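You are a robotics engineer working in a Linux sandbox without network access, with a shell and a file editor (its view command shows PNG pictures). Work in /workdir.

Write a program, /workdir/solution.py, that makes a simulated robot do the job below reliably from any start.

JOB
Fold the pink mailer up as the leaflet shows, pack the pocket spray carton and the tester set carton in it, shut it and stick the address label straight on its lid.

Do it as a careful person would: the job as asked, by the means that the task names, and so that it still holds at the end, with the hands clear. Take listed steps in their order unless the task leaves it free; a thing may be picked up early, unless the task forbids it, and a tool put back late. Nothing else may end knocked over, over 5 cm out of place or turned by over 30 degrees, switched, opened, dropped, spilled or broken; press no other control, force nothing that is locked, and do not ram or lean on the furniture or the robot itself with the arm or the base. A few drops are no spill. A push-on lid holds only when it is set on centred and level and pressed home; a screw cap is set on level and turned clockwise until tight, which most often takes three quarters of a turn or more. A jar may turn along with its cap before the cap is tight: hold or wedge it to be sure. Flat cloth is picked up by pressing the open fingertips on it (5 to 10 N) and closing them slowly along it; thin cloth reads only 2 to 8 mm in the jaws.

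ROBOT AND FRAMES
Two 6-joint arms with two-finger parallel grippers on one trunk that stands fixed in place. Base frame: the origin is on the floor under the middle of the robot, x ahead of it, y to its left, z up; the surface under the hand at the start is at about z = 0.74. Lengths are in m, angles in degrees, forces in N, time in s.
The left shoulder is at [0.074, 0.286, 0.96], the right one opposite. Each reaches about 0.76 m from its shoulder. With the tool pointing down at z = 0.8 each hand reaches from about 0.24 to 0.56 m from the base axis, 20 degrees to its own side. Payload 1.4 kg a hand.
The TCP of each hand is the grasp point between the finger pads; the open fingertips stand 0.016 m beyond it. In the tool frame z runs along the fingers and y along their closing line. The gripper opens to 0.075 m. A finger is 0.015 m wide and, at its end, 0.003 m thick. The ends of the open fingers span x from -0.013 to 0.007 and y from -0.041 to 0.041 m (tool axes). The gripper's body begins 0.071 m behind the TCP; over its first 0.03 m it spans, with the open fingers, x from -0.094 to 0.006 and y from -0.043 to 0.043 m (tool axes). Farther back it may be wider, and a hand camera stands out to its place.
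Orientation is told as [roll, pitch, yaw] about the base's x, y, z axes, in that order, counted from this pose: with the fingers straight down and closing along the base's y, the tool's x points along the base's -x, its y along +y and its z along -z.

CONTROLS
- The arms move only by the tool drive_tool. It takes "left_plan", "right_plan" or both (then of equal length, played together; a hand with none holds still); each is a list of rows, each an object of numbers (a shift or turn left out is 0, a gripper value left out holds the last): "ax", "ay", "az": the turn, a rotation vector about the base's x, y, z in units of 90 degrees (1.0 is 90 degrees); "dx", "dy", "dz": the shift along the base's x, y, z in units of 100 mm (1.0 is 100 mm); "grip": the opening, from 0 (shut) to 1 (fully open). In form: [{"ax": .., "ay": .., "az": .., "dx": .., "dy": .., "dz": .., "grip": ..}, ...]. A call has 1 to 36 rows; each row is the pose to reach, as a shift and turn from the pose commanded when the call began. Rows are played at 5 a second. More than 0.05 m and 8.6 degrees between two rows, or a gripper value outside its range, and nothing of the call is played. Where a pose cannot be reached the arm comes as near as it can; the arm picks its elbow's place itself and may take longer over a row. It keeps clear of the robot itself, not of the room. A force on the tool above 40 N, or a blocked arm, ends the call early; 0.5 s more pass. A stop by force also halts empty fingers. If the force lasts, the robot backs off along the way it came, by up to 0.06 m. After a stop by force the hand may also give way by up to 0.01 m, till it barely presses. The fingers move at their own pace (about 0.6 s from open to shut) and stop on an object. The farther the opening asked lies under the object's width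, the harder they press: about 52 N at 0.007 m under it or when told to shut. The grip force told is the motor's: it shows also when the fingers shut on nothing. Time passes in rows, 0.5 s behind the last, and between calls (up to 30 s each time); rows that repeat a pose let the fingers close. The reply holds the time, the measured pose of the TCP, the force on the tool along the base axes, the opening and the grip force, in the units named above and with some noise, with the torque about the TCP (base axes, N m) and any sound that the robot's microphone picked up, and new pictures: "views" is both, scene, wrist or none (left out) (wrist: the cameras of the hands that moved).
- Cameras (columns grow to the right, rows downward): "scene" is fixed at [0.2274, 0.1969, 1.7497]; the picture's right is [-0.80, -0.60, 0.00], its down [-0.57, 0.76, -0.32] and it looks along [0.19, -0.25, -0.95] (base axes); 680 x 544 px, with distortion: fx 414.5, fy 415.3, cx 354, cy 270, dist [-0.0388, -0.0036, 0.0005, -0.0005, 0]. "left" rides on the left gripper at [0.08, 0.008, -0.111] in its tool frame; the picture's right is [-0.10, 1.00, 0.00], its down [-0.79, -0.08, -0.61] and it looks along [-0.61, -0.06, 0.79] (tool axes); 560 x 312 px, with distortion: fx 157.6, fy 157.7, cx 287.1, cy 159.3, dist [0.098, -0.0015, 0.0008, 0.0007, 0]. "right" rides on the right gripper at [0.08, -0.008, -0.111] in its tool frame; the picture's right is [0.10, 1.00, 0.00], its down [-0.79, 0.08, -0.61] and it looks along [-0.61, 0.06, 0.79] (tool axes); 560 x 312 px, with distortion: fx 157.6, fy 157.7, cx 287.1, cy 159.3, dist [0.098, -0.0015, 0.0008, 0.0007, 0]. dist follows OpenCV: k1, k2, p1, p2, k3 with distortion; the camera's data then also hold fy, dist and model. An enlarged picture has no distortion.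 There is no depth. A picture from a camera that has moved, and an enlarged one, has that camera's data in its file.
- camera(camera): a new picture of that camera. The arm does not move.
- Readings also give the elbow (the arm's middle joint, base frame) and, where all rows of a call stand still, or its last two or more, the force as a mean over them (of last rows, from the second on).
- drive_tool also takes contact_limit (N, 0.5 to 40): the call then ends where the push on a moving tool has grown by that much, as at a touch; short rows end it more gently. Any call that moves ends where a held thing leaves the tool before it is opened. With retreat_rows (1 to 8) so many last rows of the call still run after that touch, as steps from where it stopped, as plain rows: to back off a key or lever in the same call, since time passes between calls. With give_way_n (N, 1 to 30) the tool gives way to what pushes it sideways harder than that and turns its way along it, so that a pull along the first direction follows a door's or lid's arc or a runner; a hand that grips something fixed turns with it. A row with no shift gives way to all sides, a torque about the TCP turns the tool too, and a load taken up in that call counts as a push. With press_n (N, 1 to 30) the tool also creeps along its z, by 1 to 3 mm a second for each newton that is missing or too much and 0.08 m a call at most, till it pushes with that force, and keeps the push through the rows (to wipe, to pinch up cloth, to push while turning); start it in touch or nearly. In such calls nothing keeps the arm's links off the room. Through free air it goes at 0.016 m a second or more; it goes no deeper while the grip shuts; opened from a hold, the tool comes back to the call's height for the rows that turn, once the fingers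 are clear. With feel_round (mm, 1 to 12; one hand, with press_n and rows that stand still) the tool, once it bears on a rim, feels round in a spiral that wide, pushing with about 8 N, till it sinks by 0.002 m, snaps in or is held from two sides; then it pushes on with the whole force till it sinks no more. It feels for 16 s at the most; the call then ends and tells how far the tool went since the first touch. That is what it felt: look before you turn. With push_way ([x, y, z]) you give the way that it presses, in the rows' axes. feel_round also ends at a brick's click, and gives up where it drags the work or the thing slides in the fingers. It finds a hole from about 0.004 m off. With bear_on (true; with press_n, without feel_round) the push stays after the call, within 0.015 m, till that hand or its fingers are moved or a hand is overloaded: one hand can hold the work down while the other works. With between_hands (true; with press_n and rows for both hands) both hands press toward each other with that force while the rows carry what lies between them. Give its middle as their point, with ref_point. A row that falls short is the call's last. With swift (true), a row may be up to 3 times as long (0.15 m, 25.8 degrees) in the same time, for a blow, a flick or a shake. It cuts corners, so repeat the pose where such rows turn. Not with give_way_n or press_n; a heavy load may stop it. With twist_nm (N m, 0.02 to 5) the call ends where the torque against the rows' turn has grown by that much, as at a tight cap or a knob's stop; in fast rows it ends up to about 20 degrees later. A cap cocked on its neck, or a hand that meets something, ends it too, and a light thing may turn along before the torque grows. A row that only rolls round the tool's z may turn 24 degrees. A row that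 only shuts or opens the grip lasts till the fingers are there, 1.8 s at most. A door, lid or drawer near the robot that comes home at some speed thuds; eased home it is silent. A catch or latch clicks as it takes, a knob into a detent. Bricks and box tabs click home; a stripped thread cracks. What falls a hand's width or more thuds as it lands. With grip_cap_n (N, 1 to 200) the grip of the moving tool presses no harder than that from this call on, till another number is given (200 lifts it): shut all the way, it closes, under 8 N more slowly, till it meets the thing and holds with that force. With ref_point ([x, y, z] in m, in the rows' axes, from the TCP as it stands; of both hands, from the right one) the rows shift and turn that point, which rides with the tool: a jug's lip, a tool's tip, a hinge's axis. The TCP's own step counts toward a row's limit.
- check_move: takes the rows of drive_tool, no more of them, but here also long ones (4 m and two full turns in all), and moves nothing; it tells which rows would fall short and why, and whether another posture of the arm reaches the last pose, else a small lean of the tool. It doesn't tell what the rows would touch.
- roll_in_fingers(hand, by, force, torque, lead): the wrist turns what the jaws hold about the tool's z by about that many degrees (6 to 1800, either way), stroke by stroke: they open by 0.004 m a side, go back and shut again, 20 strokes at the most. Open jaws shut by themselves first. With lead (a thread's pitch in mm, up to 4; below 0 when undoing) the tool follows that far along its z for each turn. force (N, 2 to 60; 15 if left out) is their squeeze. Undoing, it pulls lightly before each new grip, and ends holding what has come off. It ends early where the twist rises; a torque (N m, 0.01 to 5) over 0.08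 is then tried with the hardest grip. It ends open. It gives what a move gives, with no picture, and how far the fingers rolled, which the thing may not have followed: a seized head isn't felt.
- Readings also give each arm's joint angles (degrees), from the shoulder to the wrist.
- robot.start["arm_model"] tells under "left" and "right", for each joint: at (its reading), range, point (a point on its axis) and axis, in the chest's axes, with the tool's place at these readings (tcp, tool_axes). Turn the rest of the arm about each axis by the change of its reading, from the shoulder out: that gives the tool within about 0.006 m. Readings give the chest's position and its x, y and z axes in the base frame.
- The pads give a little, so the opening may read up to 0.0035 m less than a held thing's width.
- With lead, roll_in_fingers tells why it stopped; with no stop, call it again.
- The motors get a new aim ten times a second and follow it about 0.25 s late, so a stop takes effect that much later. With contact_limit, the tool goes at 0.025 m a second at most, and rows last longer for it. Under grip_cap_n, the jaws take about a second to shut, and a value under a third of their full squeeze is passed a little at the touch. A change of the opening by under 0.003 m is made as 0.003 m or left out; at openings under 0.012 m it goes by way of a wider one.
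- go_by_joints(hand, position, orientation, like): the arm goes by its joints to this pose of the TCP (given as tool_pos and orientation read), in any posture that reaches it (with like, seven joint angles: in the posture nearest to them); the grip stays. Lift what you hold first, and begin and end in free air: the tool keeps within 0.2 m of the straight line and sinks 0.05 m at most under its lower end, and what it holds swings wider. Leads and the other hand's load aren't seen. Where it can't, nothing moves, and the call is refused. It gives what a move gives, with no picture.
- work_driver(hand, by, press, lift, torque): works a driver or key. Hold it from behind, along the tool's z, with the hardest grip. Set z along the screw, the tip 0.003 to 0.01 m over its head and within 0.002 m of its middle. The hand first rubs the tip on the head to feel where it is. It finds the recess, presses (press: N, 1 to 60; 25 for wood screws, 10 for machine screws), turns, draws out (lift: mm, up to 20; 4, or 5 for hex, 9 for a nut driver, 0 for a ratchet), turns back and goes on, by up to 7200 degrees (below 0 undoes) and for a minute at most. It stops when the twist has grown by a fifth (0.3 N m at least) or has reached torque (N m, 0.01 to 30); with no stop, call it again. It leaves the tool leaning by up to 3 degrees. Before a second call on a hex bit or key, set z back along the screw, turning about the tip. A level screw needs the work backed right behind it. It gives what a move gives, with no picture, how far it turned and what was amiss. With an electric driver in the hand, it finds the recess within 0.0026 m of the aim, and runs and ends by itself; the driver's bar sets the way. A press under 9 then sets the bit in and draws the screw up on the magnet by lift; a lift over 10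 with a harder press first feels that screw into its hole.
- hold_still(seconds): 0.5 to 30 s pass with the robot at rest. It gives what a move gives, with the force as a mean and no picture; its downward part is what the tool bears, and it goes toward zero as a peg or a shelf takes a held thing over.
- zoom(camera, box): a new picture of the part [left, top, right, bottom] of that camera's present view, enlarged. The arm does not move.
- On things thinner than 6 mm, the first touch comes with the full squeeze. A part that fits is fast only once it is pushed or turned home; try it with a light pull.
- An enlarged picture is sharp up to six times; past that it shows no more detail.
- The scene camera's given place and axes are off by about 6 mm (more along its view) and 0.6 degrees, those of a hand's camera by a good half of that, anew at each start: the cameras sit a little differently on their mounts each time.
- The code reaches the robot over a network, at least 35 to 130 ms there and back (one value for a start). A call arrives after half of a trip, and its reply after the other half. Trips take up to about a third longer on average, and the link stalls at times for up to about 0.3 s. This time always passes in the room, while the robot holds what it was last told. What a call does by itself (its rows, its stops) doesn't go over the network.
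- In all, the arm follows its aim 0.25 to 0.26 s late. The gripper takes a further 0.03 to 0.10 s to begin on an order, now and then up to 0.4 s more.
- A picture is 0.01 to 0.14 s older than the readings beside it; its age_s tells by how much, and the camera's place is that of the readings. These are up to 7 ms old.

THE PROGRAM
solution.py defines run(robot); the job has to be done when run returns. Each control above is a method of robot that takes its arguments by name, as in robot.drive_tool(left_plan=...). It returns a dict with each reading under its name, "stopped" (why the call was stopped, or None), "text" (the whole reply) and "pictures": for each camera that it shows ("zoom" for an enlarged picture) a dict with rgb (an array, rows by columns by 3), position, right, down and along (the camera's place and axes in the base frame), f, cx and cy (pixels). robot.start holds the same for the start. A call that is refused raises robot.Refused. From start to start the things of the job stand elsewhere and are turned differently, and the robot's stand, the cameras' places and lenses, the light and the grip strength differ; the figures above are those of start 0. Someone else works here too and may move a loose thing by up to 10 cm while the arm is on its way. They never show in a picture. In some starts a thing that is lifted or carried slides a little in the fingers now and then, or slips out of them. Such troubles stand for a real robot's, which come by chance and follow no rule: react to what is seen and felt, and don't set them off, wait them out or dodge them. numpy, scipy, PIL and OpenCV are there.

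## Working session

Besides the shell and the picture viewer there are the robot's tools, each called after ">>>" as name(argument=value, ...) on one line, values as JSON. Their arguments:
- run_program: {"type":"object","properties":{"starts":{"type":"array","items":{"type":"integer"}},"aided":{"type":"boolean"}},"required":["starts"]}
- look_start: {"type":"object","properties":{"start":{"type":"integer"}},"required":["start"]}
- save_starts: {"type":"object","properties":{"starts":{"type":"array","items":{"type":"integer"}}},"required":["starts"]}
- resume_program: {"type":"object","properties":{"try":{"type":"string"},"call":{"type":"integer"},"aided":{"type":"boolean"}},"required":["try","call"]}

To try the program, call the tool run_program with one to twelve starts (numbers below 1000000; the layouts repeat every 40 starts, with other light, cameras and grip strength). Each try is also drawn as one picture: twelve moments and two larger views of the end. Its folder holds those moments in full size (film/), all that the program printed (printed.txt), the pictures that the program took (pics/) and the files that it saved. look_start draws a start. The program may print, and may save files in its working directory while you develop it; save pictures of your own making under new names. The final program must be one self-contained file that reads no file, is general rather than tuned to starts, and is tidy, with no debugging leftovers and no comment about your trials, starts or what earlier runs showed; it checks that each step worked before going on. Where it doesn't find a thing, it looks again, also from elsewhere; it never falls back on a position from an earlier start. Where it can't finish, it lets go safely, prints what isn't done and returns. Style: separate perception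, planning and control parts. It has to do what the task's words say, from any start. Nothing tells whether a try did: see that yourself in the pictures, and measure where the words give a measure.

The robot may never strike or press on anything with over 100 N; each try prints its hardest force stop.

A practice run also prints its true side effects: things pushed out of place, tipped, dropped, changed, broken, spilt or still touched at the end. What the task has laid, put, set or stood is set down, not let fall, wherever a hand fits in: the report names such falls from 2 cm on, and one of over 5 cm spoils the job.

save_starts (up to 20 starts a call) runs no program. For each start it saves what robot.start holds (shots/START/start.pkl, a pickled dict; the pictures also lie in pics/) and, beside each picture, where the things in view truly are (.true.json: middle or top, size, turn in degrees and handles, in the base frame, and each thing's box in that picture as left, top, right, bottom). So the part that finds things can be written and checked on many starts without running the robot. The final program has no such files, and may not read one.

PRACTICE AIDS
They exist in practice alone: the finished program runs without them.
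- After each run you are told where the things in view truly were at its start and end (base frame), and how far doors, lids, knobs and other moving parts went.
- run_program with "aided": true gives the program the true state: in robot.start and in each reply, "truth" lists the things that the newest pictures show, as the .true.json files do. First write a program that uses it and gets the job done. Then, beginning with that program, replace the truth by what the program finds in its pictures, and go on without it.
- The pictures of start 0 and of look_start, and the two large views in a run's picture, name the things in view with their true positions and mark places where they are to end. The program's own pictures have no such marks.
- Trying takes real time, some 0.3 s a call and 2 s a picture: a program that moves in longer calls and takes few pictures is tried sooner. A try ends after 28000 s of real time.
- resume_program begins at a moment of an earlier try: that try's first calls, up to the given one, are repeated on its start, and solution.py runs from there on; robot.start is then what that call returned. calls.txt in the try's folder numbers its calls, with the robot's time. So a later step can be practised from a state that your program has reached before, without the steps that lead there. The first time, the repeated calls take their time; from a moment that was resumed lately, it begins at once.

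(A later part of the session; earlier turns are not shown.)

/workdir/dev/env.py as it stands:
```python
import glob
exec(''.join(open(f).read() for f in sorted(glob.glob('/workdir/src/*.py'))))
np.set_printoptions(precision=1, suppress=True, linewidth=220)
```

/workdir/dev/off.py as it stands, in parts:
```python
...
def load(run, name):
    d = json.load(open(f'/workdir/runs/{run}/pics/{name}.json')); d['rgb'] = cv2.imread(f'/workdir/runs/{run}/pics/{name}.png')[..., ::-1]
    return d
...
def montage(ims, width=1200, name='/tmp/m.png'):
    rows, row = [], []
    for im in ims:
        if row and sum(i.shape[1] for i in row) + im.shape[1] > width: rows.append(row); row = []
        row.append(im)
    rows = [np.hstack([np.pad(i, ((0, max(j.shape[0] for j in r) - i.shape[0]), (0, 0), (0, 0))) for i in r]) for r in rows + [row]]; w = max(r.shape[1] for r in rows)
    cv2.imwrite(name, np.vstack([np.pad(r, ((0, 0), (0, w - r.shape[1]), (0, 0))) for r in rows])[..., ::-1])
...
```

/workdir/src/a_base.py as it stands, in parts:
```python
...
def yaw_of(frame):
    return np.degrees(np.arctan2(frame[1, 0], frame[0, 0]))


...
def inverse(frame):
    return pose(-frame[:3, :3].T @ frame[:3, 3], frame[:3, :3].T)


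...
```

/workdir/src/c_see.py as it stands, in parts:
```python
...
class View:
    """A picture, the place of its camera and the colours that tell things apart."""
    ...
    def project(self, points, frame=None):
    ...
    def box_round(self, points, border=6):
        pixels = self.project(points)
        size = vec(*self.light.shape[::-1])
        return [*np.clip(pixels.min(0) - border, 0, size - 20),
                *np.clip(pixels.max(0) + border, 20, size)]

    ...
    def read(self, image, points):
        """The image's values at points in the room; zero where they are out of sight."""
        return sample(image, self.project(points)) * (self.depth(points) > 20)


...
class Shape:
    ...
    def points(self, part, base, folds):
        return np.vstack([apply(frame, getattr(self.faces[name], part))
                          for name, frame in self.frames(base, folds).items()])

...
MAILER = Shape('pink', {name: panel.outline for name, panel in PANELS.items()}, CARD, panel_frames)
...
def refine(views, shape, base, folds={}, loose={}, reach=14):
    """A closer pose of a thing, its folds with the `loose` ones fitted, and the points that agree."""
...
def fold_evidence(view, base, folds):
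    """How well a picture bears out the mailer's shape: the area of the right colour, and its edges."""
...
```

View /workdir/runs/078_start7/snaps.png

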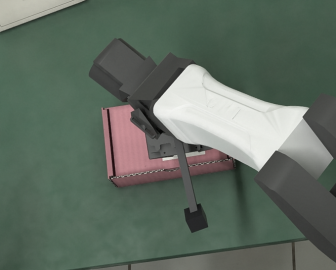

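View /workdir/runs/078_start7/film.png

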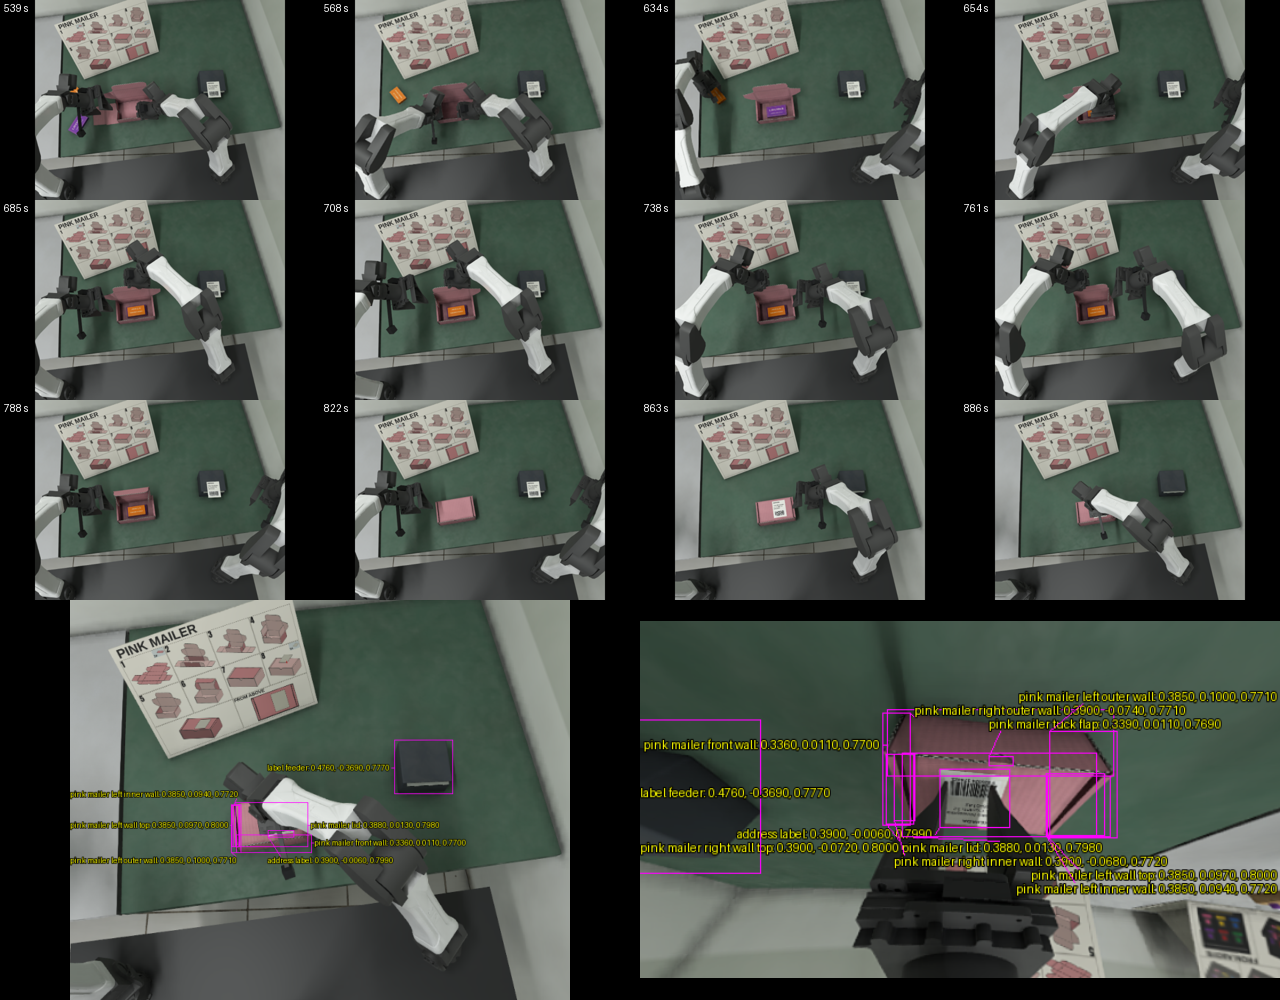

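```bash
cd /workdir && cat > dev/vb.py <<'EOF'
"""vision bench on dumped views"""
exec(open('/workdir/dev/off.py').read())
SHORT = {'front': 'F', 'back': 'B', 'lid': 'L', 'tuck': 'T', **{a + m: b + m for m in '+-' for a, b in (('front ear', 'fe'), ('back ear', 'be'), ('outer', 'o'), ('top', 't'), ('inner', 'i'), ('wing', 'w'))}}
def loadview(f):
    d = pickle.load(open(f, 'rb')); fr = d['frame']
    v = View(dict(rgb=d['rgb'], right=fr[:3, 0], down=fr[:3, 1], along=fr[:3, 2], position=fr[:3, 3] / 1000, f=d['focal'][0], fy=d['focal'][1], cx=d['centre'][0], cy=d['centre'][1], dist=d['dist']), d['gains'])
    v.clear = d['clear']; v.hand = d['hand']; d['name'] = f.split('/')[-2][:3] + ':' + f[-7:-4]
    return v, d
def allviews(pat='*'): return [loadview(f) for f in sorted(glob.glob(f'/workdir/runs/{pat}/view*.pkl'))]
def overlay(v, sets, zoom=2, pad=25):
    pts = np.vstack([MAILER.points('outline', b, f) for b, f, c in sets]); l, t, r, bt = map(int, v.box_round(pts, pad))
    im = cv2.resize(np.clip(v.rgb[t:bt, l:r] * 1.35, 0, 255).astype(np.uint8), None, fx=zoom, fy=zoom, interpolation=cv2.INTER_CUBIC)
    for b, f, c in sets:
        if c is None: continue
        for p in (v.project(MAILER.points('edge', b, f)) - (l, t) + 0.5) * zoom - 0.5:
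            if 0 <= p[0] < im.shape[1] - 1 and 0 <= p[1] < im.shape[0] - 1: im[int(round(p[1])), int(round(p[0]))] = c
    return np.ascontiguousarray(im[::-1, ::-1])
def err(d, base, folds, tol=5):
    e = inverse(d['base']) @ base
    return f'<{e[0,3]:.0f},{e[1,3]:.0f},{yaw_of(e):.0f}' + ''.join(f' {SHORT[k]}{a:.0f}/{d["folds"][k]:.0f}' for k, a in folds.items() if k in d['folds'] and abs(a - d['folds'][k]) > tol) + '>'
EOF
cat > /tmp/t.py <<'EOF'
exec(open('/workdir/dev/vb.py').read())
V=allviews()
for v,d in V: print(d['name'], v.hand[0], d['tag'][0][0], d['tag'][1][0] if len(d['tag'])>1 else '', err(d,*d['got']), end=' | ')
EOF
python /tmp/t.py
```

```text
065:041 l l  <-1,3,0> | 065:058 l l  <-1,4,-1> | 065:075 l l  <-0,3,-0> | 065:123 r l  <-2,-1,-0> | 065:131 l l  <-1,-2,-0> | 065:142 l m back <-6,1,0 L1/12 be+-5/0 T-12/1> | 065:149 l l  <1,1,-0 be+-5/0 T7/1> | 065:157 r l  <-0,0,-0 w-7/0 T-25/0> | 065:178 r m front <14,-15,-21 B74/110 L17/-19 w-0/-22 T21/4> | 067:040 l l  <-2,3,-0> | 067:057 l l  <-1,3,-0> | 067:105 r l  <-2,-0,-0> | 067:113 l l  <-0,1,-0> | 067:124 l m back <-5,2,0 L1/11 T-8/1> | 067:131 l l  <-2,2,-0 be+-6/0 w+10/0 w--5/-0 T17/1> | 067:140 r l  <-1,1,-0 w-9/-0 T-25/-0> | 069:109 r l  <-2,-0,-0> | 069:119 l l  <-0,1,-0> | 069:136 l m back <-3,1,-0 B89/82 L3/17 T-5/1> | 069:145 l l  <0,1,-1 T7/1> | 069:155 r l  <-1,1,0 T-11/0> | 069:178 r m front <-5,-1,0 B85/74 w+-13/0 T11/0> | 070:107 r l  <-2,-0,-0> | 070:116 l l  <-0,1,-0> | 070:129 l m back <-0,3,-0> | 071:107 r l  <-2,-1,-0> | 071:115 l l  <-0,1,-0> | 072:107 r l  <-2,-1,-0> | 072:117 l l  <-0,1,-0> | 072:134 l m back <-6,4,0> | 072:143 l l  <-1,4,-0 be+-7/-1 w+9/0 T21/1> | 072:153 r l  <-1,0,-1 w-7/-0 T-21/1> | 072:181 r m front <-2,-6,1 B90/75 F60/82 be+-8/-1> | 073:143 l l  <0,4,-0 be+-6/-1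 w+8/0 T19/1> | 073:151 r l  <-1,0,-1 w-9/-0 T-23/0> | 073:167 r m front <-1,-4,2 B91/75 F60/83 be+-9/-1> | 073:174 l l  <-1,3,-0 be+-7/-1 w+8/0 T21/0> | 073:183 r l  <-2,-1,-0 F83/90> | 073:191 r m front ear+ <-2,-2,0 fe+40/21 T-6/0> | 074:176 l l  <-0,3,-0 w+7/0 T18/0> | 074:185 r l  <-1,-2,-0 F82/90> | 074:193 r m front ear+ <-1,-1,-0> | 074:198 l l  <-3,-1,-0 F90/83> | 074:206 r l  <-1,-1,-0 be+6/-1 w+7/0 w-6/-0 T-5/0> | 074:214 r m back ear+ <-1,-2,-0 T-14/0> | 074:218 r l  <-1,-2,0 T-13/0> | 075:220 r l  <-1,-2,-0 T-15/0> | 075:238 r l  <2,1,-0 t+90/80 i+90/99 w+8/0 T-13/0> | 075:248 r l  <1,-1,-0 w+7/0 T-10/0> | 075:256 l l  <-1,-3,-1 T-6/0> | 075:264 l m front ear- <-1,-2,-1 fe-85/93 T-9/0> | 075:268 l l  <-1,-2,-1 T-7/0> | 075:276 l m back ear- <-1,-2,-1 T-5/0> | 075:280 l l  <-1,-2,-1> | 075:298 l l  <-4,-2,0 o-90/50 t-90/49 i-90/52 w-6/-0 T-7/0> | 076:282 l l  <-1,-2,-1 T-5/0> | 077:282 l l  <-1,-1,-1> | 077:303 l m outer- <-5,-2,0 t-90/82 i-90/97 w-6/-0 T-6/0> | 077:312 l l  <-2,-3,-0 T-7/0> | 077:330 l l  <-4,-1,-0 w-5/-0 T-6/0> | 077:349 r l  <0,-2,-0 w+10/0 w-6/-0> | 078:353 r l  <1,-1,-0 be+82/89 w+6/0> | 078:361 l l  <-3,-2,0 w-6/-0> | 078:369 l m wing- <-3,-1,-0 w-95/101> | 078:378 l l  <-2,-2,-0 T-5/-0> | 078:386 r l  <1,-1,-0 w+8/0 T-6/-0> | 078:394 r m wing+ <1,-1,-0 be+84/89> | 078:402 l m tuck <-4,0,0 be-84/89> | 078:406 l l  <-4,-1,0 T52/46> | 078:417 l m lid <-4,-1,0 t-90/82 i-90/97 t+90/84 i+90/96 w+90/102 w-90/101> | 078:423 r l  <1,-1,0> | 078:437 r l  <2,-1,-1> | 
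```

```bash
cd /workdir && cat > /tmp/t.py <<'EOF'
exec(open('/workdir/dev/vb.py').read())
V={d['name']:(v,d) for v,d in allviews()}
ims=[]
for n in ['073:167','072:134','073:143','073:151']:
    v,d=V[n]; im=overlay(v,[(d['base'],d['folds'],(0,255,255)),(*d['got'],(255,255,0))],1.7,10); ims.append(im); print(n,im.shape,{k:round(x) for k,x in d['folds'].items() if abs(x)>3})
montage(ims,1300)
EOF
python /tmp/t.py
```

```text
073:167 (338, 502, 3) {'front': 83, 'back': 75}
072:134 (364, 342, 3) {'back': 80}
073:143 (405, 452, 3) {'back': 79}
073:151 (343, 566, 3) {'back': 88}
```

View /tmp/m.png

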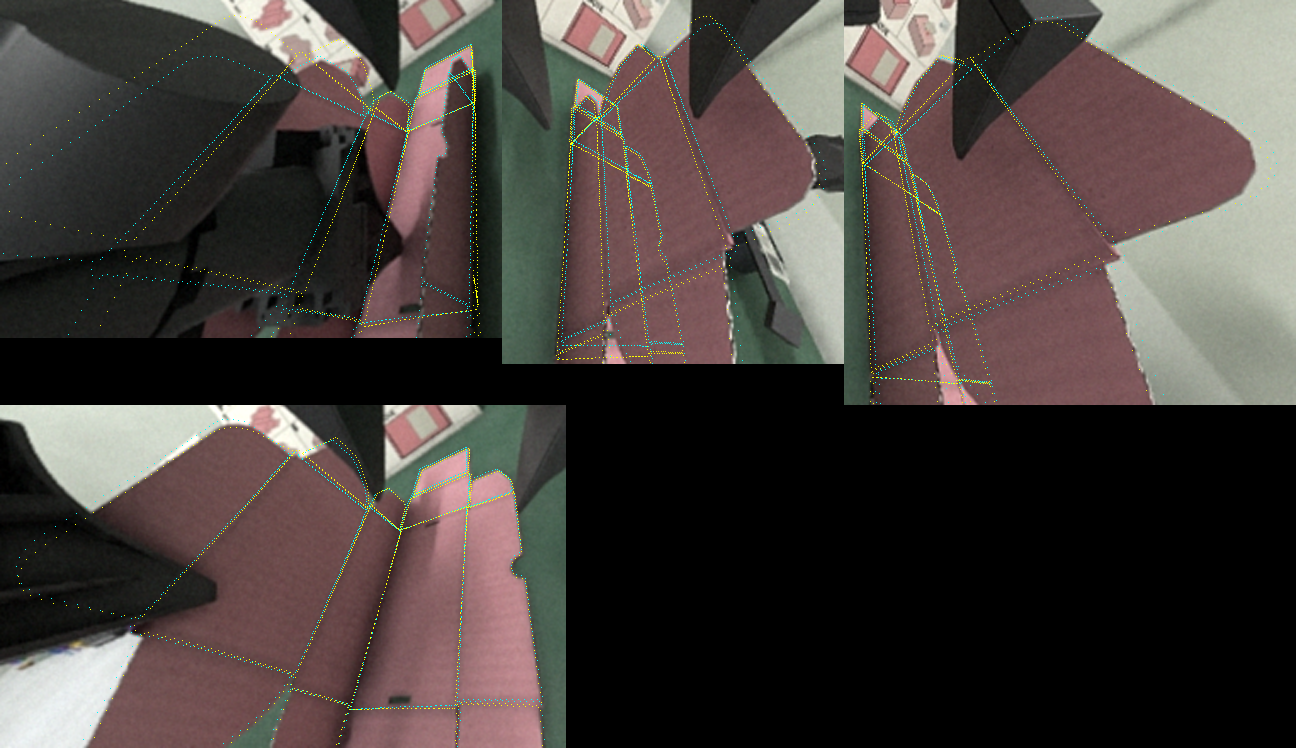

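```bash
cd /workdir && cat > /tmp/t.py <<'EOF'
exec(open('/workdir/dev/vb.py').read())
V={d['name']:(v,d) for v,d in allviews()}
for n in ['073:167','072:181','069:178']:
    v,d=V[n]; b,f=d['before']; f={k:x for k,x in f.items() if k in('front','back','lid')}
    print(n,'before',err(d,b,f), 'true F',d['folds']['front'])
    for base in (b,d['base']):
        print(np.array([fold_evidence(v,base,{**f,'front':a}) for a in range(40,111,4)]).round().astype(int))
    for loose in ({}, {'back':3,'lid':2,'front':3}):
      r=refine([v],MAILER,b,f,loose); print(err(d,*r[:2]),r[2],np.array([fold_evidence(v,r[0],{**r[1],'front':a}) for a in range(40,111,4)]).round().astype(int))
v,d=V['073:167']; im=np.clip(v.rgb*1.4,0,255).astype(np.uint8); im[v.clear==0,2]=200
im2=np.zeros_like(im); im2[v.colours['pink']]=(255,120,160); im2[v.colours['green']]=(0,150,0); im2[v.colours['white']]=255
montage([im[::-1,::-1],im2[::-1,::-1]],1300)
EOF
python /tmp/t.py
```

```text
073:167 before <6,-5,-3 B88/75> true F 83.0
[858 899 924 932 938 947 940 926 914 909 925 924 911 900 894 881 867 860]
[ 936  981  996 1010 1012 1002  993  977  968  974  979  976  964  939  932  924  918  915]
<-5,-2,0 B88/75> 79 [ 906  946  980  998 1001  992  988  972  958  962  968  967  954  941  924  924  917  911]
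<-5,-2,0 B92/75> 79 [877 917 952 971 975 966 962 946 933 935 942 942 931 917 896 896 890 883]
072:181 before <7,-3,-3 B88/75> true F 82.4
[ 886  925  970  985  998 1002  994  979  966  959  974  967  954  945  931  918  911  905]
[ 922  967 1013 1034 1035 1026 1021 1003  991  992 1001  995  984  958  952  948  937  932]
<-5,-3,-0 B88/75> 79 [ 892  931  975 1013 1022 1016 1010  995  980  987  994  994  983  966  946  945  938  930]
<-5,-3,-0 B90/75> 82 [ 873  911  956  993 1003  997  991  976  961  967  975  975  964  947  926  926  919  911]
069:178 before <1,-5,0 B87/74 F86/0> true F 0.2
[1177 1140 1100 1063 1066 1058 1048 1034 1016 1008 1008 1015 1014 1013 1004  997  997  994]
[1163 1125 1091 1078 1052 1035 1019  999  994  995 1000  999  998  984  982  980  981  982]
<-5,-3,1 B87/74 F86/0> 67 [1169 1134 1096 1076 1059 1045 1028 1006  999  999 1002 1002 1001 1000  993  990  990  989]
<-5,-2,1 B87/74 F86/0> 70 [1174 1143 1102 1084 1066 1051 1031 1011 1005 1005 1008 1009 1009 1006  997  997  996  995]
```

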